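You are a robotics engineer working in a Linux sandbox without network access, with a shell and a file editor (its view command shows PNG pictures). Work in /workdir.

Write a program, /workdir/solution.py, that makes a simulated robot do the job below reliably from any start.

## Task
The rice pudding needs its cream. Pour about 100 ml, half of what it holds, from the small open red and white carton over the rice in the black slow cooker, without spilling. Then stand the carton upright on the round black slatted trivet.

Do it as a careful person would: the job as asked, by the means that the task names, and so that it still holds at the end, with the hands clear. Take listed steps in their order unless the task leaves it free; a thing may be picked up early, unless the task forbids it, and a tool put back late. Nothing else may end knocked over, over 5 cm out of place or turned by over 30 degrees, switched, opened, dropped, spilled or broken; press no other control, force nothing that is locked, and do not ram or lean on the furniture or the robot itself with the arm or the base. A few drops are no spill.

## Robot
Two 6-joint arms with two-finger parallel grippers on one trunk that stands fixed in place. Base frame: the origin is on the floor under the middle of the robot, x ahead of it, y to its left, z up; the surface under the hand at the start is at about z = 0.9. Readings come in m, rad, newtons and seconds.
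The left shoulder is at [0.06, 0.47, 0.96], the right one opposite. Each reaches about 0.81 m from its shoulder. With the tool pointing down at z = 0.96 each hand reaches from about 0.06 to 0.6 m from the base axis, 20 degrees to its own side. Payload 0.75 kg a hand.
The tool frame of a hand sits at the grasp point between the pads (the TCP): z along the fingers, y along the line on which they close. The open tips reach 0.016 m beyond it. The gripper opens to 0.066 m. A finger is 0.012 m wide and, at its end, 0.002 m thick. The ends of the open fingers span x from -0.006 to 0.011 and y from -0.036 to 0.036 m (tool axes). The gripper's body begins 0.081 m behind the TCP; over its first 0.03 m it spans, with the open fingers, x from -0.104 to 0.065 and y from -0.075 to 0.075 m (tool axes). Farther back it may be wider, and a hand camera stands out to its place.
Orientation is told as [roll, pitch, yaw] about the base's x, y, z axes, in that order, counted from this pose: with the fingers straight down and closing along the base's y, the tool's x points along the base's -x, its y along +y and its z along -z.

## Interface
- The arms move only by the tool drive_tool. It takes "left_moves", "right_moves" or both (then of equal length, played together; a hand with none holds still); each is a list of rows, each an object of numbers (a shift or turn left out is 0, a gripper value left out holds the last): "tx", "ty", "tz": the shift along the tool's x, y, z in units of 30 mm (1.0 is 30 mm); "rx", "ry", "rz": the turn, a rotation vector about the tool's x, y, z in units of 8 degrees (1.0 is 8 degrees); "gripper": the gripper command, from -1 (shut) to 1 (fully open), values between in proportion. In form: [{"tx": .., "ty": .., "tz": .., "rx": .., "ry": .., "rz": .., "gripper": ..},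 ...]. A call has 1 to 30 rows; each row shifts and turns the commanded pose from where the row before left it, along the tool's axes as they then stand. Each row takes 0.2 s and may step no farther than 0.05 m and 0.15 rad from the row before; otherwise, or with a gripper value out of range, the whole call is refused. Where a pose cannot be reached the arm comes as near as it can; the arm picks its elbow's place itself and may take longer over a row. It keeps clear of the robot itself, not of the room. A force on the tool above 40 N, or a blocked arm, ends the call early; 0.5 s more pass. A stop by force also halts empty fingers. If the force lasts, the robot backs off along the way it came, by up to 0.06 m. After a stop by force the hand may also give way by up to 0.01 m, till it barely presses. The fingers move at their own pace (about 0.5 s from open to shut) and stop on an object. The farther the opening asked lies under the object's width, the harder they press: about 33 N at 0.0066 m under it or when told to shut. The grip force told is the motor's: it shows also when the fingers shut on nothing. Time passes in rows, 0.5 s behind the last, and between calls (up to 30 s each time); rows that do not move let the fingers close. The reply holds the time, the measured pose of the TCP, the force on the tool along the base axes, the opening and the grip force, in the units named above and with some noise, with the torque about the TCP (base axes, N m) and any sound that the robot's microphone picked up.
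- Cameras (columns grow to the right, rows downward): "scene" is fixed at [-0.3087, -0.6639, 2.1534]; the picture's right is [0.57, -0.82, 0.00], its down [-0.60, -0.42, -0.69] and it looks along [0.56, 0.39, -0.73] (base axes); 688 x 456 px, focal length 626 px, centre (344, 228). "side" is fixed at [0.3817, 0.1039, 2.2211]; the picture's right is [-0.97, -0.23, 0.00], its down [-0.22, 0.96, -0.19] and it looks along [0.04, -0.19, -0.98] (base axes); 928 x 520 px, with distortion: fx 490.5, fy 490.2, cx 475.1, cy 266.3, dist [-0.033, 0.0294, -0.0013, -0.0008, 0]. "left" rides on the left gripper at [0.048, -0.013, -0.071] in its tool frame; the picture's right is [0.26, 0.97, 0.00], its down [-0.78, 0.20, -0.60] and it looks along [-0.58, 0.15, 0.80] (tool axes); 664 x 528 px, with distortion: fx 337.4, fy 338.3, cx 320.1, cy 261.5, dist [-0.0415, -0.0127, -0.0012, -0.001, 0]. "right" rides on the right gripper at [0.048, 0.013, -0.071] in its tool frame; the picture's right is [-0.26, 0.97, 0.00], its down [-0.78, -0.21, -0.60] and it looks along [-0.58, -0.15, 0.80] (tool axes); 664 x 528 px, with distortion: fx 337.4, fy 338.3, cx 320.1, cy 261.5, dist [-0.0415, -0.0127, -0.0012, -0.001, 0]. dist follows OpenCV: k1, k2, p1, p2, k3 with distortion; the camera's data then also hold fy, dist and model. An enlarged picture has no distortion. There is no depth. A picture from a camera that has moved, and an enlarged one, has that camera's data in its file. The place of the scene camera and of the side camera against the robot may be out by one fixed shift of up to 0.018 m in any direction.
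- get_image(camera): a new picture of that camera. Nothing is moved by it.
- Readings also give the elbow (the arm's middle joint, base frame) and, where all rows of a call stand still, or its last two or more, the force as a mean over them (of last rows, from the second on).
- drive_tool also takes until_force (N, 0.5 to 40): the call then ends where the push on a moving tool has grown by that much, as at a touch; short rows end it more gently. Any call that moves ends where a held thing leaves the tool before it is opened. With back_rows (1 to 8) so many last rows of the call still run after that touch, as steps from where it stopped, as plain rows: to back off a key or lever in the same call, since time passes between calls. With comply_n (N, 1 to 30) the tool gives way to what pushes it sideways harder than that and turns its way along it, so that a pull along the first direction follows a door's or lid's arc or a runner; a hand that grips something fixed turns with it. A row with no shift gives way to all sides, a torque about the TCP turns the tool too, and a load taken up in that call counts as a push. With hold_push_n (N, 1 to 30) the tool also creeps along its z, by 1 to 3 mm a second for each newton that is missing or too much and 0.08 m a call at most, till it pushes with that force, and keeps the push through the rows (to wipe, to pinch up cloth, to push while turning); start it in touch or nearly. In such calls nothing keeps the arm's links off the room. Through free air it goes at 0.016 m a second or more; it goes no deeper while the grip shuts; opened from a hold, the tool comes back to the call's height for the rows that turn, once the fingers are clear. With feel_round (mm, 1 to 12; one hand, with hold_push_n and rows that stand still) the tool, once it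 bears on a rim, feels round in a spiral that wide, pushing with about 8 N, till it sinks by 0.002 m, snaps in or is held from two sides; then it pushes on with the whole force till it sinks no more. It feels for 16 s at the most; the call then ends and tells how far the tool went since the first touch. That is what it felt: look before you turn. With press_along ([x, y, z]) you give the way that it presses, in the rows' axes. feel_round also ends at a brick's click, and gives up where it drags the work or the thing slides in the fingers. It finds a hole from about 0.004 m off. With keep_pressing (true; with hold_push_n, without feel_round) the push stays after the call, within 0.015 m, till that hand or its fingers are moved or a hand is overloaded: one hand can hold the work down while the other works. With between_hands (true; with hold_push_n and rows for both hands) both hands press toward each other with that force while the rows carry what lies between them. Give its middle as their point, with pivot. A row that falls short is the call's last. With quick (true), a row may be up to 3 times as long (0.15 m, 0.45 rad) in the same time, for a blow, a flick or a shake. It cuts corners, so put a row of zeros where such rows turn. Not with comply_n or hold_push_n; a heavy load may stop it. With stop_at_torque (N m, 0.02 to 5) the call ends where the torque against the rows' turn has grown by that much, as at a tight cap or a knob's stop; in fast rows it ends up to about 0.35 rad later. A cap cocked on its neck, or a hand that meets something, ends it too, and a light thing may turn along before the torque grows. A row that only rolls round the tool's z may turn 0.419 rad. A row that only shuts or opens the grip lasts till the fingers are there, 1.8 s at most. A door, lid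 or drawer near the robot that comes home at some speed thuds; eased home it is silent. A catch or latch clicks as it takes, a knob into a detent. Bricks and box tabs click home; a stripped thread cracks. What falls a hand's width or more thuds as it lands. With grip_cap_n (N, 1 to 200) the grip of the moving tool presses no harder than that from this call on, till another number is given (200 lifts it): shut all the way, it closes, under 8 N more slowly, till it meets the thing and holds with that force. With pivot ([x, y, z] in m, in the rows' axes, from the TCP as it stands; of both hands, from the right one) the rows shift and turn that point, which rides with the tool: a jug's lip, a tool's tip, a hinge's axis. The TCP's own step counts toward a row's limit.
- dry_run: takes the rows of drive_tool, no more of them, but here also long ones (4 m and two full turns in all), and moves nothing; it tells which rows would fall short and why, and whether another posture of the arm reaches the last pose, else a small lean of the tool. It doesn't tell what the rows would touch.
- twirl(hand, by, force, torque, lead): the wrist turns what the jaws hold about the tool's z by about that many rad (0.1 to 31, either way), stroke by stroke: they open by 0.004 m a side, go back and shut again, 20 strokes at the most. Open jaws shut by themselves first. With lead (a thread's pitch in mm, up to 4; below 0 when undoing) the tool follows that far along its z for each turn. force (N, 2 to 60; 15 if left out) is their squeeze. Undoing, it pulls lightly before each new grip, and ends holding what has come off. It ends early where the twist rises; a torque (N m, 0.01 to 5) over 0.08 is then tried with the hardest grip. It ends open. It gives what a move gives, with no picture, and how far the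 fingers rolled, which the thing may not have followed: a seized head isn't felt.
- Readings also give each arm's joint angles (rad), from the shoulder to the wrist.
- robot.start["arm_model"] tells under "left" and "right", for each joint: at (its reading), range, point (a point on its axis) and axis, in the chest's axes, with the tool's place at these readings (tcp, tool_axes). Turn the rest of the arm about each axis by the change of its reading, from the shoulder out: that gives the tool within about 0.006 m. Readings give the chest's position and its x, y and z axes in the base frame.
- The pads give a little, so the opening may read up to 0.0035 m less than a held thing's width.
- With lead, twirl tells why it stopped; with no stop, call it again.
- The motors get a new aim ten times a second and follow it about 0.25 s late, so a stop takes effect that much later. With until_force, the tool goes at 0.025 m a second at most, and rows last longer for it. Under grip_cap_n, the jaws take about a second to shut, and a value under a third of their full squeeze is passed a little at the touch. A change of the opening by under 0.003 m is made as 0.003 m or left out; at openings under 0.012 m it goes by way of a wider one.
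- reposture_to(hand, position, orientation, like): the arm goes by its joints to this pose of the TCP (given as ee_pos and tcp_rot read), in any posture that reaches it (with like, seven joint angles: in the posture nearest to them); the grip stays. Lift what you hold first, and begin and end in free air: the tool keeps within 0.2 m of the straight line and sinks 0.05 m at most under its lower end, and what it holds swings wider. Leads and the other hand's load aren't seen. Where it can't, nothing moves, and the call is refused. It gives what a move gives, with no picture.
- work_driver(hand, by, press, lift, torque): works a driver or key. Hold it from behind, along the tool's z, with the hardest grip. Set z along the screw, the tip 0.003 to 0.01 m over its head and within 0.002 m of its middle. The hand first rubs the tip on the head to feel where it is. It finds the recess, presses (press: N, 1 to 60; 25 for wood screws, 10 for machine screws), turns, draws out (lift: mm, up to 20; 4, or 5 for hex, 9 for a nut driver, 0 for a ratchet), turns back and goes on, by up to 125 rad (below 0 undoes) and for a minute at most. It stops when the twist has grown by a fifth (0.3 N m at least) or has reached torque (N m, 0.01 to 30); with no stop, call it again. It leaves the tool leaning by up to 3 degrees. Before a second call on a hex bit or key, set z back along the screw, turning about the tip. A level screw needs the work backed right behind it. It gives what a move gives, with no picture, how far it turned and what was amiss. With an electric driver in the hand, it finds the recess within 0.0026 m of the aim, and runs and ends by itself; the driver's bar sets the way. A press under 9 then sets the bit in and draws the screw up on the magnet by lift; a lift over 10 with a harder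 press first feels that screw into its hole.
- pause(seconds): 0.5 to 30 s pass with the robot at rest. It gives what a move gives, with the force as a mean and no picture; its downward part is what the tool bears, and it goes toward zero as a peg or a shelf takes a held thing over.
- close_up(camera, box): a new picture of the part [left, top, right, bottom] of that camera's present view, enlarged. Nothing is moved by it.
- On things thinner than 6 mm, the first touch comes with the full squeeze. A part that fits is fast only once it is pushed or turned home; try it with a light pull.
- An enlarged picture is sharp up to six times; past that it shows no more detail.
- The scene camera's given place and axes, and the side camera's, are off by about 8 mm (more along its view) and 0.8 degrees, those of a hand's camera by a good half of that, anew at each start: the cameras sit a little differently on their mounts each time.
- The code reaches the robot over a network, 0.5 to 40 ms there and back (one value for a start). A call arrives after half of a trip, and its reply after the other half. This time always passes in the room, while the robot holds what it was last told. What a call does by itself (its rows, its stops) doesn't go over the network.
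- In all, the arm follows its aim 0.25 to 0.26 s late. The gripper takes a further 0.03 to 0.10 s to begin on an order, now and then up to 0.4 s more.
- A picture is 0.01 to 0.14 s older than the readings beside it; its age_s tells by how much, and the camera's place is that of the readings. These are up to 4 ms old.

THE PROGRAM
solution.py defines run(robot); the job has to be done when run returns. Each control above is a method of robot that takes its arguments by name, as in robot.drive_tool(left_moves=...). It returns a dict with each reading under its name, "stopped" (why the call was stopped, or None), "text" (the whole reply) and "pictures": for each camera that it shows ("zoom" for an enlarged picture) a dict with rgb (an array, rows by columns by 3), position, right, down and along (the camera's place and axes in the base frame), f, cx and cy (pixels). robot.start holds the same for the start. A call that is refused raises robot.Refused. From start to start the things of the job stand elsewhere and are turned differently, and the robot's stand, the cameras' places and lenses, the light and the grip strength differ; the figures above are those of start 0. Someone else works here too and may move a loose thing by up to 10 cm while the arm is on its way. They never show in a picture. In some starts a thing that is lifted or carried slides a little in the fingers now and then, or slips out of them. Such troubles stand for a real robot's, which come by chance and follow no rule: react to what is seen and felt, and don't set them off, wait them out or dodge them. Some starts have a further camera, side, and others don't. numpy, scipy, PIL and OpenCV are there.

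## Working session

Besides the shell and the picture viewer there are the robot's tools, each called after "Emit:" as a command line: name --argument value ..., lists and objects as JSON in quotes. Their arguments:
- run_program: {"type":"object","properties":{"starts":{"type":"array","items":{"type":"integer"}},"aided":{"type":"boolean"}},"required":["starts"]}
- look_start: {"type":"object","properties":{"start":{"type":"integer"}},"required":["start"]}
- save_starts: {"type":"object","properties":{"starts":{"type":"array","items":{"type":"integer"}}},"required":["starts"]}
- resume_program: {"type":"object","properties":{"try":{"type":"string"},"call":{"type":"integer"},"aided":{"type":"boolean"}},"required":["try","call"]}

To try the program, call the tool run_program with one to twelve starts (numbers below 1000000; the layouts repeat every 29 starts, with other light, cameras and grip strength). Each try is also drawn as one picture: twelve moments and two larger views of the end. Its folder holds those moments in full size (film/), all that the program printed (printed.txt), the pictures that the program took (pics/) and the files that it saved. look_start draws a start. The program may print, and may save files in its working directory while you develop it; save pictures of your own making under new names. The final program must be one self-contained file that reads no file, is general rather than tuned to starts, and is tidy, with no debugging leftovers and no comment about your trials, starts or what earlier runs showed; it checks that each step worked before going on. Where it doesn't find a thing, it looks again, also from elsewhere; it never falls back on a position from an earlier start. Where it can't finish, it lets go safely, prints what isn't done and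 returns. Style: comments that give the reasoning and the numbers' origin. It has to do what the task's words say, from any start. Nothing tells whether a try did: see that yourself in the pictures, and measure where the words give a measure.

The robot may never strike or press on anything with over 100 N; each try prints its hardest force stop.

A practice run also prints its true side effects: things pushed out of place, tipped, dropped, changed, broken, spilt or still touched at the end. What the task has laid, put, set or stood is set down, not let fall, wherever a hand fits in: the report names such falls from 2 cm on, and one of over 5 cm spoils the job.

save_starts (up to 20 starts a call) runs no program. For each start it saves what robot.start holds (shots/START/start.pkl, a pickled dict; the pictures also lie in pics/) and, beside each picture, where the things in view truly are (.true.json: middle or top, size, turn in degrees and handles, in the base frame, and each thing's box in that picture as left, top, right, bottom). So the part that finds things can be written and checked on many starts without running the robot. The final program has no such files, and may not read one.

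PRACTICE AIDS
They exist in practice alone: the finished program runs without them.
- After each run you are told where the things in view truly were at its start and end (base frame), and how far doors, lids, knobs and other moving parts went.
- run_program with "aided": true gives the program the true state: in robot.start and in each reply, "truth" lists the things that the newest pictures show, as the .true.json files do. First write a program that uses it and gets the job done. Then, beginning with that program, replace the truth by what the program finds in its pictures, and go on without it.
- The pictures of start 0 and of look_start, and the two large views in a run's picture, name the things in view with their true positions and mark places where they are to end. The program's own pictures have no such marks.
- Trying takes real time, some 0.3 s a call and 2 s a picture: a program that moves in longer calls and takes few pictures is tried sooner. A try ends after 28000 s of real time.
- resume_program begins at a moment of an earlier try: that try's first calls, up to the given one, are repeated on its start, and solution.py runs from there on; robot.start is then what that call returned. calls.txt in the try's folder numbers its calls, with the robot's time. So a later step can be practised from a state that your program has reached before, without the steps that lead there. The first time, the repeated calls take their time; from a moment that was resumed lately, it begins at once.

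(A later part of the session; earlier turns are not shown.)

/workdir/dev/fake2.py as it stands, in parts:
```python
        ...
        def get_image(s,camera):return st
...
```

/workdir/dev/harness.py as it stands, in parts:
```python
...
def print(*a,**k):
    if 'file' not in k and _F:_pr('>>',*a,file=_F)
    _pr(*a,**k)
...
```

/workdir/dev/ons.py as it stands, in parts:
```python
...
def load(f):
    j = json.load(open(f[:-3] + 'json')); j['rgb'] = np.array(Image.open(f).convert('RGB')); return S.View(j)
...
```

```bash
cd /workdir && sed -n 1,45p solution.py; sed -n 195,325p solution.py
```

```text
"""Pour half of the cream carton over the rice in the slow cooker, then stand it on the trivet.

Only the right arm reaches the cooker and only the left arm is sure to reach the trivet, so the
right hand pours and stands the carton on the counter between them, and the left hand takes it on.

Lengths are in m and angles in degrees unless they are joint angles (rad). Poses are 4 x 4 matrices
in the base frame. The sizes of things and fingers were measured in the hand cameras' pictures.
"""
import itertools

import cv2
import numpy as np
from scipy.linalg import block_diag
from scipy.optimize import least_squares
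from scipy.spatial.transform import Rotation

UP = np.array([0.0, 0.0, 1.0])
COUNTER = 0.9

# The carton's frame stands at the middle of its foot. Its walls bulge, and folded flaps on
# the two y faces make the flat top a little oblong. The spout is in the middle of the top.
BODY, BULGE, TOP, TOP_HALF = 0.0265, 0.002, 0.1205, np.array([0.0269, 0.0284, 0.0])
SPOUT_RADIUS, SPOUT_TOP = 0.0102, 0.133

RICE_RADIUS, RICE_LEVEL = 0.067, 0.945
TRIVET_RADIUS, TRIVET_RIM, TRIVET_TOP, SLAT_PITCH = 0.09, 0.0085, 0.918, 0.0205

# Straight edges of a finger in tool axes, y counted outward from its pad: the tip, the three
# long edges that leave it, and two sides of the window in its inner face.
FINGER_EDGES = np.array([
    [[0.0096, 0.0000, 0.0150], [-0.0005, 0.0000, 0.0151]],
    [[-0.0005, 0.0000, 0.0151], [-0.0232, 0.0062, -0.0491]],
    [[0.0090, -0.0009, 0.0193], [0.0190, 0.0221, -0.0320]],
    [[0.0096, 0.0000, 0.0150], [0.0194, 0.0056, -0.0372]],
    [[0.0033, 0.0018, -0.0034], [-0.0145, 0.0068, -0.0523]],
    [[0.0033, 0.0018, -0.0034], [0.0106, 0.0059, -0.0415]]])


class Trouble(Exception):
    """A step did not work."""


# ---------------------------------------------------------------------------------- geometry

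def turn(vector):
def sift(score, guesses):
    """The best of very many guesses, and its score. A thousand at a time spares the memory."""
    return best_of(guesses, np.concatenate([score(guesses[i:i + 1000]) for i in range(0, len(guesses), 1000)]))


def fit_fingers(views, opening):
    """How far a hand camera sits off its given place, from views (tool frame) of the open fingers."""
    points, tangents = joined([segment(*(edge + [0, opening / 2, 0]) * [1, side, 1], 10)
                               for side in (1, -1) for edge in FINGER_EDGES])

    def score(shifts, blur):
        return np.mean([support(np.linalg.norm(view.steps(points - shifts[:, None], tangents, blur), axis=2), 0.03)
                        for view in views], 0)

    # The mount is off by about 4 mm each way; three times that is searched.
    shift, _ = sift(lambda s: score(s, 3.0), grid(*[np.arange(-0.012, 0.0121, 0.001)] * 3))
    return climb(lambda s: score(s, 1.2), shift, [0.001] * 3, rounds=5)[0]


def flange_edge(eye, n):
    """The half of the spout's flange that faces `eye` (the carton's frame); the spout hides the rest."""
    points, tangents = ring(0.016, TOP + 0.002, n)
    near = points[:, :2] @ eye[:2] > 0
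    return points[near], tangents[near]


def carton_edges(eye):
    """The carton's edges as seen from `eye` (its frame): points, tangents, and how many of the
    first of them are outline, with the carton on their right."""
    z = np.linspace(0.008, 0.105, 14)
    outline, walls = [], []
    inner = [ring(SPOUT_RADIUS, SPOUT_TOP, 14), flange_edge(eye, 20)]
    for k in range(4):
        out, along, _ = turn(UP * k * np.pi / 2).T
        left, middle, right = ((out + u * along) * TOP_HALF + UP * TOP for u in (1, 0, -1))
        if eye @ out < BODY:
            outline.append(segment(left, right, 10))
        else:
            outline.append(segment((out + along) * BODY, (out - along) * BODY, 10))
            inner.append(segment(left, right, 10))
            if k % 2:  # the flap: a triangle that hangs 25 mm down the wall
                inner += [segment(0.9 * end + 0.1 * middle, middle - 0.025 * UP, 5) for end in (left, right)]
        for u in np.linspace(-1, 1, 7):
            belly = BULGE * (1 - u * u) * np.sin(np.pi * z / TOP)
            walls.append((out + u * along) * BODY + np.outer(belly, out) + np.outer(z, UP))
    walls = np.array(walls)
    bearing = (walls - eye) @ np.cross(UP, eye) / ((eye - walls)[..., :2] @ eye[:2])
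    for outermost, way in ((bearing.argmax(0), -UP), (bearing.argmin(0), UP)):
        outline.append((walls[outermost, np.arange(len(z))], np.tile(way, (len(z), 1))))
    return *joined(outline + inner), sum(len(points) for points, _ in outline)


def fit_carton(view, guess, slack=0.012):
    """The carton's pose from its edges, and their support; slack is how far off the guess may be.
    Red and white are both bright in the red channel, so that channel gives the outline."""
    middle = UP * TOP * 0.7
    centre, axes = carried(guess, middle), guess[:3, :3]
    sight = unit(centre - view.eye)
    # Depth is less sure than the other two ways, and yaw (rad) less than lean.
    play = block_diag(slack * (np.eye(3) + np.outer(sight, sight)), np.diag([0.06, 0.06, 12 * slack]))
    x = np.zeros(6)

    def pose():
        turned = axes @ turn(x @ play[:, 3:])
        return frame(centre + x @ play[:, :3] - turned @ middle, turned)

    for blur, share in ((slack / 3, 1.0), (0.0015, 0.3), (0.0005, 0.1)):
        points, tangents, n = carton_edges(carried(np.linalg.inv(pose()), view.eye))

        def score(guesses):
            shifts, turns = np.hsplit(guesses @ play, 2)
            turned = (axes @ turn(turns)).transpose(0, 2, 1)
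            steps = view.steps((centre + shifts)[:, None] + (points - middle) @ turned, tangents @ turned,
                               blur * view.pixels_per_m(centre))
            doubt = 0.003 * ((turns[:, :2] / 0.06) ** 2).sum(1)
            return support(np.c_[steps[:, :n, 0], np.abs(steps[:, n:]).max(2)], 0.15) - doubt

        x, quality = climb(score, x, np.full(6, share))
    return pose(), quality


def best_fit(view, guesses):
    return max((fit_carton(view, guess) for guess in guesses), key=lambda fit: fit[1])


def follow_slide(view, tool, held):
    """The carton's pose in the tool frame, after any slide since it was `held`.

    Between the pads it can only shift along the tool's x and z and turn about its y. A slide hides
    its walls from the camera, so only the red top and the white spout are fitted.
    """
    eye = carried(np.linalg.inv(tool @ held), view.eye)
    corners = TOP_HALF * [[1, 1, 0], [1, -1, 0], [-1, -1, 0], [-1, 1, 0]] + UP * TOP
    round_red = joined([segment(a, b, 12) for a, b in zip(corners, np.roll(corners, -1, 0))] + [flange_edge(eye, 32)])
    points, tangents = joined([round_red, ring(SPOUT_RADIUS, SPOUT_TOP, 24)])
    middle, n = carried(held, UP * TOP), len(round_red[0])
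    points, tangents = carried(held, points) - middle, tangents @ held[:3, :3].T

    def score(slides, blur):
        turned = (tool[:3, :3] @ turn(slides * [0, 1, 0])).transpose(0, 2, 1)
        steps = view.steps(carried(tool, middle + slides * [1, 0, 1])[:, None] + points @ turned, tangents @ turned,
                           blur * view.pixels_per_m(carried(tool, middle)))
        return support(np.c_[steps[:, :n, 0] - steps[:, :n, 1], np.abs(steps[:, n:]).max(2)], 0.1)

    # As far as it can slide and still be held, and half as far back, as when it is pushed on the counter.
    slides = grid(np.arange(-0.045, 0.02, 0.003), np.arange(-0.3, 0.31, 0.1), np.arange(-0.02, 0.03, 0.003))
    slide, _ = sift(lambda s: score(s, 0.002), slides)
    for blur in (0.001, 0.0005):
        slide, quality = climb(lambda s: score(s, blur), slide, np.array([2, 80, 2]) * blur, rounds=5)
    # A true fit has 0.4 to 0.7, and a slide of 3 mm leaves the old pose under half of that.
    if quality < 0.35 or score(np.zeros((1, 3)), blur)[0] > 0.6 * quality:
        return held
    return frame(middle + slide * [1, 0, 1], turn(slide * [0, 1, 0])) @ frame(-middle) @ held


def carton_colours(view, feet):
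    """For each foot, 0 to 1: would a carton there be red and white, with dark counter beside it?"""
    inside = np.vstack([grid([-0.015, 0.015], [-0.015, 0.015], np.linspace(0.005, TOP, 10)), ring(0.022, TOP, 16)[0]])
    r, g, b = np.moveaxis(view.sample(view.rgb, feet[:, None] + inside), -1, 0)
    red = (r > 70) & (r - g > 0.25 * r) & (r - g > 4 * (g - b))  # the last term shuts out wood
    white = (r > 70) & (np.minimum(g, b) > 0.65 * r)
    offsets = grid([-0.052, 0.052], np.linspace(0, TOP, 6))
    beside = feet[:, None] + offsets[:, :1] * unit(np.cross(UP, feet - view.eye))[:, None] + offsets[:, 1:] * UP
    dark = view.sample(view.rgb, beside)[..., 0] < 0.6 * np.median(r, 1)[:, None]
    both = np.minimum(red.mean(1) / 0.15, 1) * np.minimum(white.mean(1) / 0.15, 1)
    return (red | white).mean(1) ** 2 * both * dark.mean(1)


def find_carton(view, around, reach):
    """The likeliest foot of the upright carton on the level of `around`, or None."""
    steps = np.arange(-reach, reach + 1e-6, 0.008)
```

```bash
cd /workdir && sed -n 400,812p solution.py
```

```text
    light = view.sample(view.rgb, lip + out[..., None] * axis + drop[..., None] * down)[..., 1] > 90
    return cv2.morphologyEx(light.astype(np.uint8), cv2.MORPH_OPEN, np.ones((3, 3))) > 0  # drops thin glints


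# -------------------------------------------------------------------------------------- arms

class Arm:
    """One arm, worked in true poses.

    The joints read a few degrees wrong, which puts the hand 1 to 2 cm and several degrees off.
    `offsets` (true less read angle) are learnt from sightings of the carton, which is known to
    stand upright. `lead` is added to the command to make up for what the soft joints lag.
    """

    JOINTS = [0, 1, 3, 4, 5, 6]  # of the seven that are listed, the third is fixed
    # Measured as command less reading (rad): each joint trails by SAG, and by FRICTION the way it turns.
    SAG = np.array([0.0, -0.009, -0.003, 0.006, 0.0, -0.003])
    FRICTION = np.array([0.0, 0.011, 0.007, 0.003, 0.003, 0.003])

    def __init__(self, robot, side):
        self.robot, self.side, self.reading = robot, side, robot.start
        model = robot.start["arm_model"][side]
        chest = frame(robot.start["chest position"], np.array(robot.start["chest axes"]).T)
        self.rest, self.limits, points, axes = (np.array(model[key])[self.JOINTS]
                                                for key in ("at", "range", "point", "axis"))
        self.points, self.axes = carried(chest, points), unit(axes @ chest[:3, :3].T)
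        self.tool = chest @ frame(model["tcp"], np.array(model["tool_axes"]).T)
        self.offsets, self.camera_shift = np.zeros(6), np.zeros(3)
        self.lead, self.turning = self.SAG, np.zeros(6)
        self.goal, self.sent = self.joints(), self.read_pose()
        self.sightings, self.finger_views = [], []
        self.held = None  # the carton's pose in the tool frame
        self.taken_from = None  # where it stood, and which way the fingers pointed
        self.note_fingers(robot.start["pictures"][side])

    def read(self, name):
        return self.reading[f"{self.side}_{name}"]

    def joints(self):
        return np.array(self.read("joint angles"))[self.JOINTS]

    def read_pose(self):
        return frame(self.read("ee_pos"), Rotation.from_euler("xyz", self.read("tcp_rot")).as_matrix() * [-1, 1, -1])

    def chain(self, angles):
        """The tool's pose and Jacobian at these joint angles."""
        moved, points, axes = np.eye(4), [], []
        for point, axis, rotation in zip(self.points, self.axes, turn(self.axes * (angles - self.rest)[:, None])):
            points.append(carried(moved, point))
            axes.append(moved[:3, :3] @ axis)
            moved = moved @ frame(point - rotation @ point, rotation)
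        pose = moved @ self.tool
        return pose, np.c_[np.cross(axes, pose[:3, 3] - points), axes].T

    def true_pose(self, readings):
        return self.chain(readings + self.offsets)[0]

    def pose(self):
        return self.true_pose(self.joints())

    def carton(self):
        return self.pose() @ self.held

    def reaches(self, place):
        return apart(place, self.points[0]) < 0.8

    def solve(self, pose, readings):
        """The joint readings, near the given ones, at which the tool truly has this pose."""
        for _ in range(100):
            now, jacobian = self.chain(readings + self.offsets)
            miss = np.r_[pose[:3, 3] - now[:3, 3], turn_vector(pose @ np.linalg.inv(now))]
            if np.linalg.norm(miss) < 1e-4:
                return readings
            step = np.linalg.solve(jacobian.T @ jacobian + 1e-4 * np.eye(6), jacobian.T @ miss)
            readings = np.clip(readings + step * min(1, 0.3 / np.abs(step).max()), *self.limits.T)
        raise Trouble(f"the {self.side} hand cannot reach {pose[:3, 3].round(2)}")

    def drive(self, path):
        """Send a path of joint readings as rows, each a step in the axes of the pose before it."""
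        for first in range(0, len(path), 30):
            rows, goal, sent = [], self.goal, self.sent
            for readings in path[first:first + 30]:
                # A joint that turns round takes up its friction over three rows or more.
                self.turning = np.clip(self.turning + np.clip((readings - goal) / 0.005, -0.7, 0.7), -1, 1)
                pose = self.chain(readings + self.lead + self.FRICTION * self.turning)[0]
                step = np.linalg.inv(sent) @ pose
                numbers = np.r_[step[:3, 3] / 0.03, turn_vector(step) / np.radians(8)]
                rows.append(dict(zip(("tx", "ty", "tz", "rx", "ry", "rz"), numbers.tolist())))
                goal, sent = readings, pose
            self.reading = self.robot.drive_tool(**{f"{self.side}_moves": rows})
            self.goal, self.sent = goal, sent
            if self.reading["stopped"]:  # the robot then commands the pose that it stopped in
                self.goal, self.sent, self.lead = self.joints(), self.read_pose(), self.SAG
                raise Trouble(f"the {self.side} arm stopped: {self.reading['stopped']}")

    def move(self, *poses, speed=0.15, spin=25.0):
        """Go straight through the poses, easing in and out, at no more than speed (m/s) and spin (deg/s)."""
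        poses = [self.true_pose(self.goal), *poses]
        legs = [(b[:3, 3] - a[:3, 3], turn_vector(b @ np.linalg.inv(a))) for a, b in zip(poses, poses[1:])]
        times = np.cumsum([0] + [max(np.linalg.norm(shift) / speed, np.degrees(np.linalg.norm(rotation)) / spin, 0.01)
                                 for shift, rotation in legs])
        path = [self.goal]
        for share in np.interp(eased(times[-1]) * times[-1], times, np.arange(len(times))):
            i = min(int(share), len(legs) - 1)
            shift, rotation = (part * (share - i) for part in legs[i])
            path.append(self.solve(frame(poses[i][:3, 3] + shift, turn(rotation) @ poses[i][:3, :3]), path[-1]))
        if np.abs(np.diff(path, axis=0)).max() > 0.5:
            raise Trouble(f"the {self.side} wrist would flip on its way")
        self.drive(path[1:])

    def swing(self, pose):
        """Go by the joints to a pose with the camera on top.

        That is half a turn of the last joint from its middle, so only just within its range. The
        seeds bend the wrist to the left, which takes some of the turn off that joint.
        """
        seed = {"right": [0.3, 0, 1.6, 0.8, 1.0, 2.2], "left": [1.2, 0, 1.6, -1.0, 1.2, -2.0]}[self.side]
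        change = self.solve(pose, np.array(seed)) - self.goal
        # No row may exceed 0.05 m or 0.15 rad, at 0.2 s a row; some room is left for the lead.
        rates = np.array([self.chain(self.goal + s * change)[1] @ change for s in np.linspace(0, 1, 9)])
        seconds = (np.linalg.norm(rates.reshape(-1, 2, 3), axis=2) / [0.18, 0.6]).max()
        self.drive(self.goal + np.outer(eased(seconds), change))

    def allow_for_lag(self):
        """Let the next moves lead by what the joints still trail, as they do under a load."""
        self.lead = np.clip(self.lead + 0.8 * (self.goal - self.joints()), -0.04, 0.04)

    def grip(self, command, **options):
        self.reading = self.robot.drive_tool(**{f"{self.side}_moves": [{"gripper": command}] + [{}] * 3}, **options)

    def let_go(self):
        self.grip(1)
        self.held, self.lead = None, self.SAG

    def snap(self):
        """A picture, with the joint readings that belong to it."""
        picture = self.robot.get_image(camera=self.side)["pictures"][self.side]
        if self.held is None and len(self.finger_views) < 4:
            self.note_fingers(picture)
        return picture, self.joints()

    def view(self, shot):
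        picture, readings = shot
        as_read = self.chain(readings)[0]
        return View(picture, self.true_pose(readings) @ frame(self.camera_shift) @ np.linalg.inv(as_read))

    def note_fingers(self, picture):
        """Place the camera against the fingers: they clear the carton by only 4.5 mm a side."""
        self.finger_views.append(View(picture, np.linalg.inv(self.read_pose())))
        self.camera_shift = fit_fingers(self.finger_views, self.read("grip_width"))

    def learn_offsets(self, readings, carton, level):
        """Take in a sighting of the standing carton, and return its pose with the offsets improved.

        In every sighting it must stand upright on its level, and in the same place as in the one
        before. The robust loss lets the last rule go where somebody has moved it.
        """
        in_tool = np.linalg.inv(self.true_pose(readings)) @ carton
        self.sightings.append((readings, in_tool, level))
        likely = np.radians([1.0, 1.0, 1.0, 3.0, 2.0, 3.0])  # the wrist has the most play

        def misfit(offsets):
            poses = [self.chain(q + offsets)[0] @ seen for q, seen, _ in self.sightings]
            terms = [offsets / likely / 2]
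            terms += [np.r_[pose[:2, 2] / 0.015, (pose[2, 3] - z) / 0.003]
                      for pose, (_, _, z) in zip(poses, self.sightings)]
            terms += [np.r_[(carried(a, UP * TOP) - carried(b, UP * TOP))[:2] / 0.003,
                            np.sin(2 * turn_vector(a @ np.linalg.inv(b))[2]) / 0.06] for a, b in zip(poses, poses[1:])]
            return np.concatenate(terms)

        self.offsets = least_squares(misfit, self.offsets, loss="cauchy", x_scale=0.01).x
        return self.true_pose(readings) @ in_tool


def eased(seconds):
    """Shares of a way for rows of 0.2 s, starting and ending softly. The fastest row is as fast
    as an even pace over `seconds` would be."""
    t = np.linspace(0, 1, max(int(np.ceil(1.3 * seconds / 0.2)), 3) + 1)
    pace = np.minimum(np.minimum(t[1:] + t[:-1], 2 - t[1:] - t[:-1]) / 0.44, 1)
    return np.cumsum(pace) / pace.sum()


# ------------------------------------------------------------------------------------- looking

MIDDLE, REACH = np.array([0.5, 0.0, COUNTER]), 0.6  # the part of the counter that the arms reach
LOOKOUTS = {"right": (-0.1, -0.3, 0.05), "left": (0.2, 0.0, 0.4)}  # y of three looks that cover an arm's part


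def fixed_views(robot):
    for camera in ("scene", "side"):
        if camera in robot.start["pictures"]:
            yield View(robot.get_image(camera=camera)["pictures"][camera])


def look_down_at(arm, place):
    """Bring a place into view just beyond the fingertips, from above all that stands on the counter
    (the spoon's handle, at 1.15, is the highest). Within 0.53 m of the shoulder the elbow stays bent."""
    ahead = upright(np.r_[place[:2], 1.23], heading(place - arm.points[0]) + 12)
    arm.swing(ahead @ hand([-max(0.2, apart(place, arm.points[0]) - 0.53), 0, 0], 0, 36, 15))


def search(arm, finder):
    """Every place within reach that `finder` makes out: first in the fixed cameras, then in the hand's."""
    def views():
        yield from fixed_views(arm.robot)
        for y in LOOKOUTS[arm.side]:
            look_down_at(arm, np.array([0.4, y, COUNTER]))
            yield arm.view(arm.snap())

    places = (finder(view, MIDDLE, REACH) for view in views())
    return (place for place in places if place is not None and arm.reaches(place))


def locate_rice(arm):
    """A shot of the rice, and its place. The cooker's wall often hides it from the fixed cameras, so
    the hand looks along the back of the counter; a find counts when a second look, aimed at it, agrees.
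    The arm's offsets are not yet known, and 8 degrees put so slanting a look 0.1 m off."""
    for y in (-0.4, -0.6, -0.2, 0.0):
        place = np.array([0.72, y, RICE_LEVEL])
        look_down_at(arm, place)
        first = find_rice(arm.view(arm.snap()), place, 0.3)
        if first is not None and arm.reaches(first - [0.1, 0, 0]):
            look_down_at(arm, first)
            shot = arm.snap()
            second = find_rice(arm.view(shot), first, 0.1)
            if second is not None and apart(first, second) < 0.1:
                return shot, second
    raise Trouble("the rice in the slow cooker was not found")


def locate_trivet(arm):
    for place in search(arm, find_trivet):
        return place
    raise Trouble("the trivet was not found")


def sight_carton(arm, expected):
    """The pose of the standing carton within 0.15 m of the expected one, on the same level, or None."""
    shot = arm.snap()
    view = arm.view(shot)
    level = TRIVET_TOP if expected[2, 3] > (COUNTER + TRIVET_TOP) / 2 else COUNTER
    foot = find_carton(view, np.r_[expected[:2, 3], level], 0.15)
    fits = [fit_carton(view, expected, slack=0.006)]
    if foot is not None:
        fits += [fit_carton(view, upright(foot, yaw)) for yaw in range(0, 180, 30)]
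    carton, quality = max(fits, key=lambda fit: fit[1])
    if quality < 0.42 or tilt(carton) > 15:  # a true fit has 0.5 to 0.7
        return None
    return arm.learn_offsets(shot[1], carton, level)


def locate_carton(arm, places):
    """The carton's pose, from a close look at the first of these places that proves right."""
    for foot in places:
        look_down_at(arm, foot)
        carton = sight_carton(arm, upright(foot))
        if carton is not None:
            return carton
    raise Trouble("the carton was not found standing within reach")


# -------------------------------------------------------------------------- taking and setting

# Tool poses against the carton, on the way in to the grip. The grip is as low, and the tool as
# level, as the bracket under the gripper allows: it then clears the counter by 25 mm. At the last
# stop before it, the tips are 15 mm short of the carton.
WAY_IN = [hand([-0.16, 0, 0.26], 0, 38), hand([-0.10, 0, 0.16], 0, 22), hand([-0.058, 0, 0.11], 0, 22)]
GRIP = hand([0, 0, 0.091], 0, 22)
GRIP_FORCE = 18  # N; holds the 2 N carton on its side without denting it
CARRY_LEVEL = TRIVET_TOP + 0.022  # of the carton's foot


def facing(carton, azimuth):
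    """The carton's pose, turned by quarters so that its x points most nearly along azimuth."""
    return carton @ upright(0, 90 * round((azimuth - heading(carton[:3, 0])) / 90))


def rise(arm):
    """Draw the hand back a little and up, clear of all that stands on the counter."""
    pose = arm.pose()
    if pose[2, 3] < 1.14:
        back = frame(-0.05 * unit(pose[:3, 2] * [1, 1, 0]) + 0.02 * UP) @ pose
        arm.move(back, frame(np.r_[back[:2, 3], 1.16], pose[:3, :3]), speed=0.08)


def line_up(arm, carton):
    """Come in stop by stop, looking anew at each, since somebody may move the carton meanwhile.
    Returns its pose once the open fingers are squarely before it."""
    stop = 0
    for _ in range(12):
        # With the camera on top, the last joint allows the quarter turn left of the arm's own bearing.
        azimuth = heading(carton[:3, 3] - arm.points[0]) + 49
        if stop == 0:
            arm.swing(facing(carton, azimuth) @ WAY_IN[0])
        else:
            arm.move(facing(carton, azimuth) @ WAY_IN[stop], speed=0.1)
        before, carton = carton, sight_carton(arm, carton)
        if carton is None:
            raise Trouble("the carton is no longer where it was")
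        if apart(before[:3, 3], carton[:3, 3]) > 0.025:
            rise(arm)
            stop = 0
            continue
        miss = np.linalg.inv(facing(carton, azimuth) @ WAY_IN[stop]) @ arm.pose()
        if stop:
            arm.allow_for_lag()
        if stop == 2 and abs(miss[1, 3]) < 0.003 and abs(turn_vector(miss)[0]) < np.radians(2.5):
            return carton
        stop = min(stop + 1, 2)
    raise Trouble(f"the {arm.side} hand could not line up with the carton")


def check_hold(arm, fresh=False):
    """See that the carton is in the fingers, and how it sits in them: a fresh grip may have moved it
    any way, and later it may slide. Returns the view."""
    if arm.read("grip_width") < 0.045:  # it reads 0.054 on the carton
        arm.held = None
        raise Trouble(f"the carton is not in the {arm.side} hand")
    view, tool = arm.view(arm.snap()), arm.pose()
    if fresh:
        carton, quality = fit_carton(view, tool @ arm.held, slack=0.004)
        if quality > 0.35:
            arm.held = np.linalg.inv(tool) @ carton
    arm.held = follow_slide(view, tool, arm.held)
    return view


def check_grip(arm):
    """As check_hold, but the grip must also still be good to go on with. Slid down by 15 mm, the
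    carton hangs by the top 15 mm of its walls, and its first drops would land on a finger."""
    view = check_hold(arm)
    slide = np.linalg.inv(arm.held) - GRIP
    if np.linalg.norm(slide[:3, 3]) > 0.015 or abs(slide[2, 2]) > np.radians(15):
        raise Trouble(f"the carton has slid in the {arm.side} hand")
    return view


def standing(arm, foot, azimuth):
    """The tool pose that has the held carton upright on `foot`, with the fingers along azimuth.

    Pitched less than 14 degrees, the gripper's bracket would come within 10 mm of the counter.
    Should the carton have turned that far in the fingers, it leans by the rest and rights itself.
    """
    face = np.linalg.inv(arm.held)
    face = upright(0, -heading(face[:3, 2])) @ face
    lean = max(np.radians(14) + np.arcsin(face[2, 2]), 0)
    return upright(foot, azimuth) @ frame(0, turn([0, lean, 0])) @ face


def pick_up(arm, carton):
    """Grip the carton and lift it to the carrying level."""
    carton = line_up(arm, carton)
    azimuth = heading(arm.pose()[:3, 2])
    arm.move(facing(carton, azimuth) @ GRIP, speed=0.04)
    arm.grip(-1, grip_cap_n=GRIP_FORCE)
    arm.held, arm.taken_from = np.linalg.inv(arm.pose()) @ carton, (carton[:3, 3], azimuth)
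    check_hold(arm, fresh=True)
    for _ in range(2):  # the second move makes up for the sag under the new load
        arm.move(standing(arm, np.r_[carton[:2, 3], CARRY_LEVEL], azimuth), speed=0.04)
        check_grip(arm)
        arm.allow_for_lag()


def set_down(arm, foot, azimuth):
    """Lower the carton onto `foot` from just above, let go and draw back. Returns its pose."""
    check_hold(arm)
    # Aiming 4 mm too deep at last covers the error in height; the soft joints make that a light push.
    for height, speed in ((0.018, 0.04), (0.006, 0.04), (-0.004, 0.015)):
        if arm.carton()[2, 3] > foot[2] + height:
            arm.move(standing(arm, foot + UP * height, azimuth), speed=speed)
            check_hold(arm)
            above = arm.carton()[2, 3] - foot[2]
            if above > height + 0.012:  # in free air the joints stop up to 9 mm short
                raise Trouble("something is under the carton")
            if above > 0.003:  # not where it stands already
                arm.allow_for_lag()
    carton = arm.carton()
    arm.let_go()
    carton = upright(np.r_[carton[:2, 3], foot[2]], heading(carton[:3, 0]))
    face = facing(carton, azimuth)
    arm.move(face @ WAY_IN[2], speed=0.05)
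    arm.move(face @ WAY_IN[1], face @ WAY_IN[0])
    return carton


def make_safe(arm):
    """Stand a held carton back where it came from, and leave the hand open and up in free air."""
    if arm.held is None:
        if arm.read("grip_width") < 0.06:
            arm.let_go()
        return rise(arm)
    foot, azimuth = arm.taken_from
    check_hold(arm)
    if apart(arm.carton()[:3, 3], foot) > 0.02:
        # First up and toward the robot: the taller things all stand further back.
        clear = frame([-0.04, 0, 0.025]) @ arm.pose()
        level = max((clear @ arm.held)[2, 3], CARRY_LEVEL)
        arm.move(clear, *(standing(arm, np.r_[foot[:2], z], azimuth) for z in (level, CARRY_LEVEL)), speed=0.08)
    set_down(arm, foot, azimuth)


# ------------------------------------------------------------------------------------- pouring

DRY_TILT = 60  # a carton filled to four fifths would just begin to run here
PORTION = 10.7  # degrees from where the cream runs until 100 ml are out; measured, 8 ml a degree

# The way in over the cooker: how far short of and left of the pouring place, the height, the
# azimuth against the arm's bearing, the pitch and the roll. The carton's lowest corner clears the
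# rim (1.085) by 25 mm. The tool ends nearly level and a little to the right, which keeps the elbow
# bent: stretched, the arm takes its own friction for a collision.
WAY_OVER = [(0.26, 0.03, 1.21, 15, 22, 15), (0.14, 0.02, 1.21, 2, 18, 40),
            (0.07, 0.01, 1.195, -6, 13, 55), (0.0, 0.0, 1.18, -10, 10, DRY_TILT)]
```

```bash
cd /workdir && sed -n 812,1047p solution.py; cat dev/harness.py; cat dev/rest.py
```

```text
def pouring_way(arm, rice):
    """Tool poses from before the cooker to the one that pours. The stream falls about 0.025 m
    beyond the lip, and is aimed at the near half of the rice."""
    bearing = heading(rice - arm.points[0])
    outward = upright(0, bearing)
    landing = rice + carried(outward, np.array([-0.035, 0, 0]))
    throw = carried(hand(0, bearing + WAY_OVER[-1][3], WAY_OVER[-1][4], 88) @ arm.held, UP * (SPOUT_TOP + 0.025))
    slid_down = max(np.linalg.inv(arm.held)[2, 3] - GRIP[2, 3], 0)
    place = np.r_[(landing - throw)[:2], slid_down]
    return [hand(place + carried(outward, np.array([-short, left, z])), bearing + azimuth, pitch, roll)
            for short, left, z, azimuth, pitch, roll in WAY_OVER]


def roll_to(arm, wanted, rate=12):
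    """Tip the carton to this tilt with the last joint alone; the others would stick and slip."""
    roll = np.zeros(6)
    for _ in range(4):
        roll[5] -= np.radians(wanted - tilt(arm.true_pose(arm.goal + roll) @ arm.held))
    arm.drive(arm.goal + np.outer(eased(abs(np.degrees(roll[5])) / rate), roll))


def tip_till_it_runs(arm):
    """The tilt at which the cream runs, which depends on how full the carton is.

    It begins in fits and starts, so what shows under the lip is summed from degree to degree. A glint
    covers under 10 mm2 and a stream about 80, so a sum of 120 takes more than a few drops. Only what
    was dark in the last dry picture counts, so nothing light behind the crock's rim can pass for cream.
    """
    roll_to(arm, 72, rate=5)  # with 200 ml it runs at 83
    dry, missing = below_lip(check_grip(arm), arm.carton()), 120
    for angle in range(73, 96):  # by 95, less than 100 ml can stay in
        roll_to(arm, angle)
        light = below_lip(check_hold(arm), arm.carton())
        area = (light & ~dry).sum() * 0.5 ** 2
        if area < 10:
            dry = light
        elif area < missing:
            missing -= area
        else:
            return angle - 1 + missing / area
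    raise Trouble("no cream was seen to run")


def tip_on(arm, end):
    """Go on to this tilt at about a degree a second, which keeps the stream thin, and let it run dry."""
    now = tilt(arm.carton())
    for angle in np.linspace(now, end, int(abs(end - now)) + 2)[1:]:
        roll_to(arm, angle)
        check_hold(arm)
    for _ in range(3):  # the stream dies down in 6 to 9 s
        arm.reading = arm.robot.pause(seconds=3)
        check_hold(arm)
        roll_to(arm, end)  # in case the carton has slid


# ------------------------------------------------------------------------------------- the job

HAND_OVER_X = 0.36  # 0.1 m in from the counter's edge


def hand_over_spot(trivet):
    """Where both arms reach the carton, and it stands 0.05 m clear of the trivet's rim."""
    return np.array([HAND_OVER_X, min(trivet[1] - 0.18, 0.0), COUNTER])


def place_on(trivet, handle):
    """Where on the trivet the carton goes.

    The trivet may overhang the counter's edge, and then tips under a load on the robot's side of its
    middle. So the aim is 0.01 m beyond that, and gives way only to clear the handle by 0.02 m.
    """
    steps = np.arange(-0.036, 0.037, 0.002)
    places = trivet + grid(steps, steps, [0])
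    ahead, aside, _ = np.moveaxis(handle[::5] - places[:, None], -1, 0)
    gap = np.hypot(np.maximum(ahead - TOP_HALF[1], 0), np.maximum(np.abs(aside) - 0.036, 0)).min(1, initial=0.02)
    return places[np.argmin(apart(places, trivet + [0.01, 0, 0]) - 5 * gap)]


class Job:
    """The two steps. Each can be begun anew after a mishap, with the hands empty."""

    def __init__(self, robot):
        self.right, self.left = Arm(robot, "right"), Arm(robot, "left")
        # A tilt leaves the same rest in the carton however often it is reached, so a pour that is
        # begun anew goes to the first one's tilt and lets out no second portion.
        self.last_tilt, self.poured = None, False
        self.trivet = self.handle = None
        # Where the right hand watches from: x, and how far right of the trivet. Each try takes the next.
        self.lookouts = itertools.cycle([(0.4, 0.33), (0.44, 0.31), (0.37, 0.35)])

    def pour(self):
        arm = self.right
        if self.poured:
            return
        shot, rice = locate_rice(arm)
        pick_up(arm, locate_carton(arm, search(arm, find_carton)))
        rice = find_rice(arm.view(shot), rice, 0.1)  # the same picture, now that the arm's offsets are known
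        if rice is None:
            raise Trouble("the rice was not found again")
        arm.move(frame(np.r_[arm.pose()[:2, 3], 1.13], arm.pose()[:3, :3]), pouring_way(arm, rice)[0])
        check_grip(arm)
        arm.allow_for_lag()
        way = pouring_way(arm, rice)
        try:
            arm.move(*way[1:3], speed=0.08, spin=15)
            if rice_share(check_grip(arm), rice) < 0.2:  # the carton and a finger hide up to half of it
                raise Trouble("the rice is not under the spout")
            arm.allow_for_lag()
            arm.move(pouring_way(arm, rice)[-1], speed=0.05, spin=10)
            if self.last_tilt is None:
                self.last_tilt = tip_till_it_runs(arm) + PORTION
            tip_on(arm, self.last_tilt)
            self.poured = True
        finally:
            if arm.held is not None and tilt(arm.carton()) > DRY_TILT + 2:
                roll_to(arm, DRY_TILT)
            reach = apart(arm.pose()[:3, 3], arm.points[0])
            back = [pose for pose in way[:0:-1] if apart(pose[:3, 3], arm.points[0]) < reach - 0.02] + way[:1]
            arm.move(*(frame(UP * 0.01) @ pose for pose in back), speed=0.08, spin=15)

    def hand_over(self):
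        """Stand the carton between the arms, turned so that each hand comes at a face. Returns its foot."""
        arm = self.right
        for _ in range(3):
            check_hold(arm)
            spot = hand_over_spot(self.trivet)
            azimuth = heading(spot - arm.points[0]) + 14
            arm.move(*(standing(arm, np.r_[spot[:2], z], azimuth) for z in (1.0, CARRY_LEVEL)))
            # The trivet may have been moved meanwhile; where the arm hides it, the touch must tell.
            now = (find_trivet(view, self.trivet, 0.15) for view in fixed_views(arm.robot))
            self.trivet = next((place for place in now if place is not None), self.trivet)
            if self.trivet[1] - spot[1] > 0.15:
                return set_down(arm, spot, azimuth)[:3, 3]
        raise Trouble("no free place was found to hand the carton over")

    def take_lookout(self):
        """Post the right hand where it sees the trivet and the handle, before the left one hides them."""
        x, aside = next(self.lookouts)
        lookout = np.array([x, min(self.trivet[1] - aside, -0.13), 1.23])
        self.right.swing(hand(lookout, heading(self.trivet - lookout) - 6, 28, 15))
        view = self.right.view(self.right.snap())
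        self.trivet = find_trivet(view, self.trivet, 0.15)
        if self.trivet is None:
            raise Trouble("the right hand's camera does not see the trivet")
        self.handle = find_handle(view, self.trivet, HAND_OVER_X + 0.08)

    def watch(self, carton):
        """The carton's foot as the right hand's camera sees it, and whether that saw the trivet as well.
        One picture gives the way between them to 3 mm. The carton's given height settles its distance."""
        view = self.right.view(self.right.snap())
        trivet = find_trivet(view, self.trivet, 0.15)
        if trivet is None:  # half hidden, it still counts if its rim is just where it was
            trivet = find_trivet(view, self.trivet, 0.0, least=0.05)
            trivet = trivet if trivet is not None and apart(trivet, self.trivet) < 0.008 else None
        if trivet is not None:
            self.trivet = trivet
        # The two arms disagree by up to 0.03 m.
        shifts = grid([-0.02, 0, 0.02], [-0.02, 0, 0.02], [0])
        seen, quality = best_fit(view, [frame(shift) @ carton for shift in shifts])
        if quality < 0.42:
            raise Trouble("the right hand's camera does not see the carton")
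        sight = carried(seen, UP * TOP / 2) - view.eye
        middle = view.eye + sight * (carton[2, 3] + TOP / 2 - view.eye[2]) / sight[2]
        return middle - carton[:3, 2] * TOP / 2, trivet is not None

    def carry_over(self):
        """Bring the carton over its place on the trivet, and return that place. Its own camera is blind
        behind the carton, so the left hand is guided by the right one's."""
        arm = self.left
        for _ in range(6):
            check_hold(arm)
            carton = arm.carton()
            seen, trivet_seen = self.watch(carton)
            goal = place_on(self.trivet, self.handle)
            to_left = (carton[:3, 3] - seen) * [1, 1, 0]
            if trivet_seen and apart(goal, seen) < 0.006:
                return goal + to_left
            way = [(goal, 0)]
            if apart(goal, seen) > 0.025:  # a longer way leads round the handle, on the robot's side
                lane = min(goal[0], seen[0], self.handle[:, 0].min(initial=1) - 0.07)
                way = [([lane, seen[1], 0], heading(arm.pose()[:3, 2])), ([lane, goal[1], 0], 0), (goal, 0)]
            arm.move(*(standing(arm, np.r_[(place + to_left)[:2], CARRY_LEVEL], azimuth) for place, azimuth in way),
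                     speed=0.08)
            arm.allow_for_lag()
        raise Trouble("the carton could not be brought over the trivet")

    def stand_on_trivet(self):
        right, left = self.right, self.left
        if self.trivet is None:
            self.trivet = locate_trivet(left)
        if right.held is None:  # begun anew: the carton may be anywhere
            foot = next(search(left, find_carton), None)
            if foot is None or foot[1] < hand_over_spot(self.trivet)[1] - 0.05:
                pick_up(right, locate_carton(right, search(right, find_carton)))
            elif apart(foot, self.trivet) < TRIVET_RADIUS:
                foot[2] = TRIVET_TOP
        if right.held is not None:
            foot = self.hand_over()
        self.take_lookout()
        pick_up(left, locate_carton(left, itertools.chain([foot], search(left, find_carton))))
        carton = sight_carton(left, set_down(left, self.carry_over(), 0))
        if carton is None or tilt(carton) > 3.5:  # a tipped trivet leans by 8 degrees
            raise Trouble("the carton does not stand upright")
        foot, trivet_seen = self.watch(carton)
        if not trivet_seen or apart(foot, self.trivet) > 0.055:  # its foot would reach the rim
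            raise Trouble("the carton was not seen standing well on the trivet")


def attempt(action, doing, robot):
    try:
        action()
        return True
    except (Trouble, robot.Refused) as trouble:
        print(f"While {doing}: {trouble}.")
        return False


def run(robot):
    job = Job(robot)
    steps = [(job.pour, "pouring the cream"), (job.stand_on_trivet, "standing the carton on the trivet")]

    def clear_hands():
        make_safe(job.left)
        make_safe(job.right)

    for _ in range(12):  # the two steps, and ten more tries: a slippery carton may need many
        if attempt(*steps[0], robot):
            steps.pop(0)
            if not steps:
                return print("Done.")
        elif not any(attempt(clear_hands, "clearing the hands", robot) for _ in range(4)):
            break
    attempt(clear_hands, "clearing the hands", robot)
    print("Not done: " + " and ".join(name for _, name in steps) + ".")


# ---- practice harness
import pickle as _pk, traceback as _tb, sys as _sys
_run=run;_LOG=[];_F=None;_ROB=None
np.set_printoptions(suppress=True,linewidth=200)
def log(*a):print(*a,file=_F,flush=True)
def _truth():return _ROB.T.get('heavy cream carton')
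class _Rob:
    def __init__(s,r):s._r=r;s.start=r.start;s.Refused=getattr(r,'Refused',Exception);s.n=0;s.T={};s.t=0
    def __getattr__(s,n):
        def f(**k):
            r=getattr(s._r,n)(**k);s.n+=1;s.T.update({t['name']:t for t in r.get('truth') or []});s.t=r.get('time',s.t)
            _LOG.append(('call',s.n,n,k,{a:b for a,b in r.items() if a not in('text','pictures')}))
            if r.get('stopped') or 'sound' in r.get('text','') or 'short' in r.get('text',''):log('   !!',s.n,r.get('stopped'),[l for l in r['text'].split('\n') if 'sound' in l or 'short' in l])
            return r
        return f
_drive=Arm.drive
def _d(s,path):
    try:_drive(s,path)
    finally:
        g=s.true_pose(path[-1]);p=s.pose()
        log(f'{_ROB.n:3d} t{_ROB.t:6.1f} {s.side[0]} n{len(path):2d} goal',g[:3,3].round(3),'err',((p-g)[:3,3]*1000).round(),np.degrees(turn_vector(p@np.linalg.inv(g))).round(1),'q',s.goal.round(2),'F',round(float(np.linalg.norm(s.read('ft_force')))),'w',s.read('grip_width'),s.read('grasp_force'))
Arm.drive=_d
_fit=fit_carton;_Q=[]
def fit_carton(*a,**k):
    r=_fit(*a,**k);_Q.append(r[1]);return r
_cl=climb;_CL=[0]
def climb(*a,**k):
    r=_cl(*a,**k);_CL[:]=[r[1]];return r
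_ch=check_hold
def check_hold(arm,*a,**k):
    _Q.clear();r=_ch(arm,*a,**k);c=arm.pose()@arm.held;t=_truth();g=np.linalg.inv(arm.held)
    log(f'{_ROB.n:3d}    hold q{_CL[-1]:.2f} tcp',(g[:3,3]*1000).round(1),'pitch %.1f'%np.degrees(np.arcsin(-g[2,2])),'side %.1f'%np.degrees(g[2,1]),'tilt %.1f'%tilt(c),'foot',c[:3,3].round(3),('TRUE',t['tilt'],((carried(c,UP*.0665)-t['centre'])*1000).round()) if t else '')
    _LOG.append(('hold',_ROB.n,arm.side,arm.held,arm.pose(),arm.camera_shift,arm.offsets,arm.joints(),_ROB.t));return r
_sc=sight_carton
def sight_carton(arm,*a,**k):
    _Q.clear();c=_sc(arm,*a,**k);t=_truth()
    log(f'{_ROB.n:3d}    sight q{max(_Q+[0]):.2f}',None if c is None else (c[:3,3].round(4),round(heading(c[:3,0]),1),round(tilt(c),1)),'off',np.degrees(arm.offsets).round(1),'cam',(arm.camera_shift*1000).round(1));return c
def _wrap(n):
    f=globals()[n]
    def g(*a,**k):
        r=f(*a,**k);log('      ',n,None if r is None else np.round(r,3));return r
    globals()[n]=g
for _n in('find_rice','rice_share','place_on','tip_till_it_runs'):_wrap(_n)
_bl=below_lip
def below_lip(*a):
    r=_bl(*a);log('       wet',r.sum()/4);return r
_bo=best_of;_SC=[]
def best_of(*a):
    r=_bo(*a);_SC.append(r[1]);return r
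_ft=find_trivet
def find_trivet(*a,**k):
    r=_ft(*a,**k);log('       find_trivet %.2f x %.2f'%(_SC[-1],_CL[-1]),None if r is None else r.round(3));return r
_w=Job.watch
def _watch(s,*a):
    _Q.clear();r=_w(s,*a);h=s.handle;log(f'{_ROB.n:3d}    watch q{max(_Q):.2f}',r[0].round(3),'to trivet',((s.trivet-r[0])[:2]*1000).round(),r[1],'handle',len(h),h[h[:,0].argmin()].round(3) if len(h) else '');return r
Job.watch=_watch
_fr=find_rice
def find_rice(*a,**k):
    r=_fr(*a,**k);log('       ricescore %.2f'%_SC[-1]);return r
_pr=print
def print(*a,**k):
    if 'file' not in k and _F:_pr('>>',*a,file=_F)
    _pr(*a,**k)
def run(robot):
    global _F,_ROB
    _F=open('log.txt','w');_ROB=_Rob(robot)
    try:_run(_ROB)
    except Exception:
        log(_tb.format_exc());print(_tb.format_exc()[-300:])
    _pk.dump((robot.start,_LOG),open('data.pkl','wb'))
import numpy as np
from scipy.spatial.transform import Rotation as R

def run(robot):
    r = robot.start
    pos = np.array(r["right_ee_pos"]); rot = R.from_euler("xyz", r["right_tcp_rot"]).as_matrix() * [-1, 1, -1]
    level = np.array([[0.0, 0, 1], [0, -1, 0], [1, 0, 0]])
    want = R.from_euler("ZYX", [55, 15, -60], degrees=True).as_matrix() @ level
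    n, rows, now = 25, [], rot
    w = R.from_matrix(rot.T @ want).as_rotvec() / n
    d = (np.array([0.42, -0.22, 1.19]) - pos) / n
    for _ in range(n):
        t = now.T @ d / 0.03; a = w / np.radians(8)
        rows.append(dict(tx=t[0], ty=t[1], tz=t[2], rx=a[0], ry=a[1], rz=a[2]))
        now = now @ R.from_rotvec(w).as_matrix()
    robot.drive_tool(right_moves=[{k: float(v) for k, v in row.items()} for row in rows])
    for _ in range(3):
        r = robot.drive_tool(right_moves=[{"rz": -1.4 / 8}] * 30)
    r = robot.pause(seconds=20)
    print("width", r["right_grip_width"], "q", r["right_joint angles"])
```

```bash
cd /workdir && cat > dev/peek.py <<'E'
def run(robot):
    r = robot.start
    for k in ("left_ee_pos", "left_tcp_rot", "left_grip_width", "left_ft_force", "left_joint angles"):
        print(k, r.get(k))
    for cam in ("left", "right"):
        r = robot.get_image(camera=cam)
        print(cam, [t for t in r.get("truth") or [] if "carton" in t["name"] and "cream" in t["name"]])
    robot.close_up(camera="right", box=[170, 40, 390, 215])
E
cp dev/peek.py solution.py; python3 - <<'E'
import json,glob,numpy as np
for n in ['147','149','151','154','158']:
    j=json.load(open(f'/workdir/runs/045_start4005/pics/{n}_left.json')); print(n,{k:j[k] for k in j if k in('position','along','right')})
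E
```

```text
147 {'position': [0.3166, 0.1825, 1.1402], 'right': [0.1084, -0.9695, 0.2196], 'along': [0.4793, -0.1426, -0.8659]}
149 {'position': [0.3171, 0.1838, 1.1404], 'right': [0.1161, -0.9658, 0.2317], 'along': [0.4816, -0.1492, -0.8636]}
151 {'position': [0.3162, 0.1863, 1.1272], 'right': [0.1149, -0.9674, 0.2256], 'along': [0.4845, -0.1437, -0.863]}
154 {'position': [0.3168, 0.1846, 1.1163], 'right': [0.1106, -0.9683, 0.2241], 'along': [0.4865, -0.1438, -0.8617]}
158 {'position': [0.1749, 0.1827, 1.2669], 'right': [0.1705, -0.9673, 0.1878], 'along': [0.3059, -0.1293, -0.9433]}
```

Emit:
resume_program --try "045_start4005" --call 131 --aided true

```text
start 4005: the program ran to its end; ended at 176 s after 3 calls; force stops 0; side effects: cream carton is still touched; picture: runs/046_start4005/film.png
truly, at the start (base frame, m): heavy cream carton middle [0.39, -0.05, 0.966], turned -90.0 degrees; stoneware crock middle [0.75, -0.35, 1.008], turned -90.0 degrees; trivet middle [0.363, 0.175, 0.909], turned 0.0 degrees; lid middle [0.33, -0.25, 0.905], turned -90.0 degrees; stoneware jug middle [0.62, -0.556, 0.993], turned 94.0 degrees; measuring cup middle [0.62, 0.54, 0.926], turned -15.0 degrees; slow cooker dial middle [0.603, -0.35, 0.943], turned to 0.0 degrees (shut 0.0, open 180.0); spoon middle [0.61, 0.42, 0.909], turned 10.0 degrees; top drawer middle [0.495, 0.475, 0.778], slid to 0.0 (shut 0.0, open 0.465); cinnamon sugar jar middle [0.594, -0.23, 0.981], turned -90.0 degrees
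truly, at the end (base frame, m): heavy cream carton middle [0.352, 0.165, 0.986], turned -89.0 degrees; stoneware crock middle [0.75, -0.35, 1.008], turned -90.0 degrees; trivet middle [0.363, 0.175, 0.909], turned 0.0 degrees; mesh strainer middle [0.57, 0.059, 1.018], turned -38.0 degrees; mixing bowl middle [0.611, 0.026, 0.974], turned -90.0 degrees; cinnamon sugar jar middle [0.594, -0.23, 0.981], turned -90.0 degrees; salt shaker middle [0.566, -0.094, 0.935], turned -90.0 degrees; lid middle [0.33, -0.25, 0.905], turned -90.0 degrees; wooden spoon middle [0.703, -0.29, 1.042], turned -5.0 degrees; spoon middle [0.61, 0.42, 0.909], turned 10.0 degrees; top drawer middle [0.495, 0.475, 0.778], slid to 0.0 (shut 0.0, open 0.465); slow cooker dial middle [0.603, -0.35, 0.943], turned to 0.0 degrees (shut 0.0, open 180.0); cork stopper middle [0.747, -0.061, 0.974], turned -60.0 degrees
truly, parts that move: slow cooker dial turns from 0 (shut) to 180 (open) degrees: 0 at the start, 0 to 0 on the way, 0 at the end; top drawer slides from 0 (shut) to 465 (open) mm: 0 at the start, 0 to 0 on the way, 0 at the end; clear jar wire bail turns from 0 (shut) to 104 (open) degrees: 104 at the start, 104 to 104 on the way, 104 at the end
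left_ee_pos [0.3612, 0.1723, 1.0419]
left_tcp_rot [-0.03, 1.135, 3.117]
left_grip_width 0.0656
left_ft_force [-2.2, 2.4, -1.5]
left_joint angles [1.189, -0.017, 0.0, 2.054, -1.307, 1.065, -1.272]
left [{'name': 'heavy cream carton', 'centre': [0.352, 0.165, 0.986], 'size': [0.057, 0.057, 0.133], 'yaw': -89.0, 'tilt': 4, 'foot_top_z': [0.917, 1.054]}]
right [{'name': 'heavy cream carton', 'centre': [0.352, 0.165, 0.986], 'size': [0.057, 0.057, 0.133], 'yaw': -89.0, 'tilt': 4, 'foot_top_z': [0.917, 1.054]}]
```

```bash
cd /workdir && cp dev/final_v6.py solution.py; ls -t runs | head -3
```

```text
046_start4005
045_start4003
045_start4012
```

```bash
cd /workdir && ls runs/046_start4005/pics | tail; python3 - <<'E'
from PIL import Image
import glob
fs=sorted(glob.glob('/workdir/runs/046_start4005/pics/*.png'))
print(fs[-4:])
fs=[f for f in fs if 'left' in f][-1:]+[f for f in fs if 'zoom' in f][-1:]
ims=[Image.open(f) for f in fs]
im=Image.new('RGB',(sum(i.width for i in ims),max(i.height for i in ims)));x=0
for i in ims: im.paste(i,(x,0));x+=i.width
im.save('/workdir/dev/m_4005b.png')
E
```

```text
158_left.json
158_left.png
159_right.json
159_right.png
160_zoom.json
160_zoom.png
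['/workdir/runs/046_start4005/pics/158_left.png', '/workdir/runs/046_start4005/pics/159_right.png', '/workdir/runs/046_start4005/pics/160_zoom.png']
```

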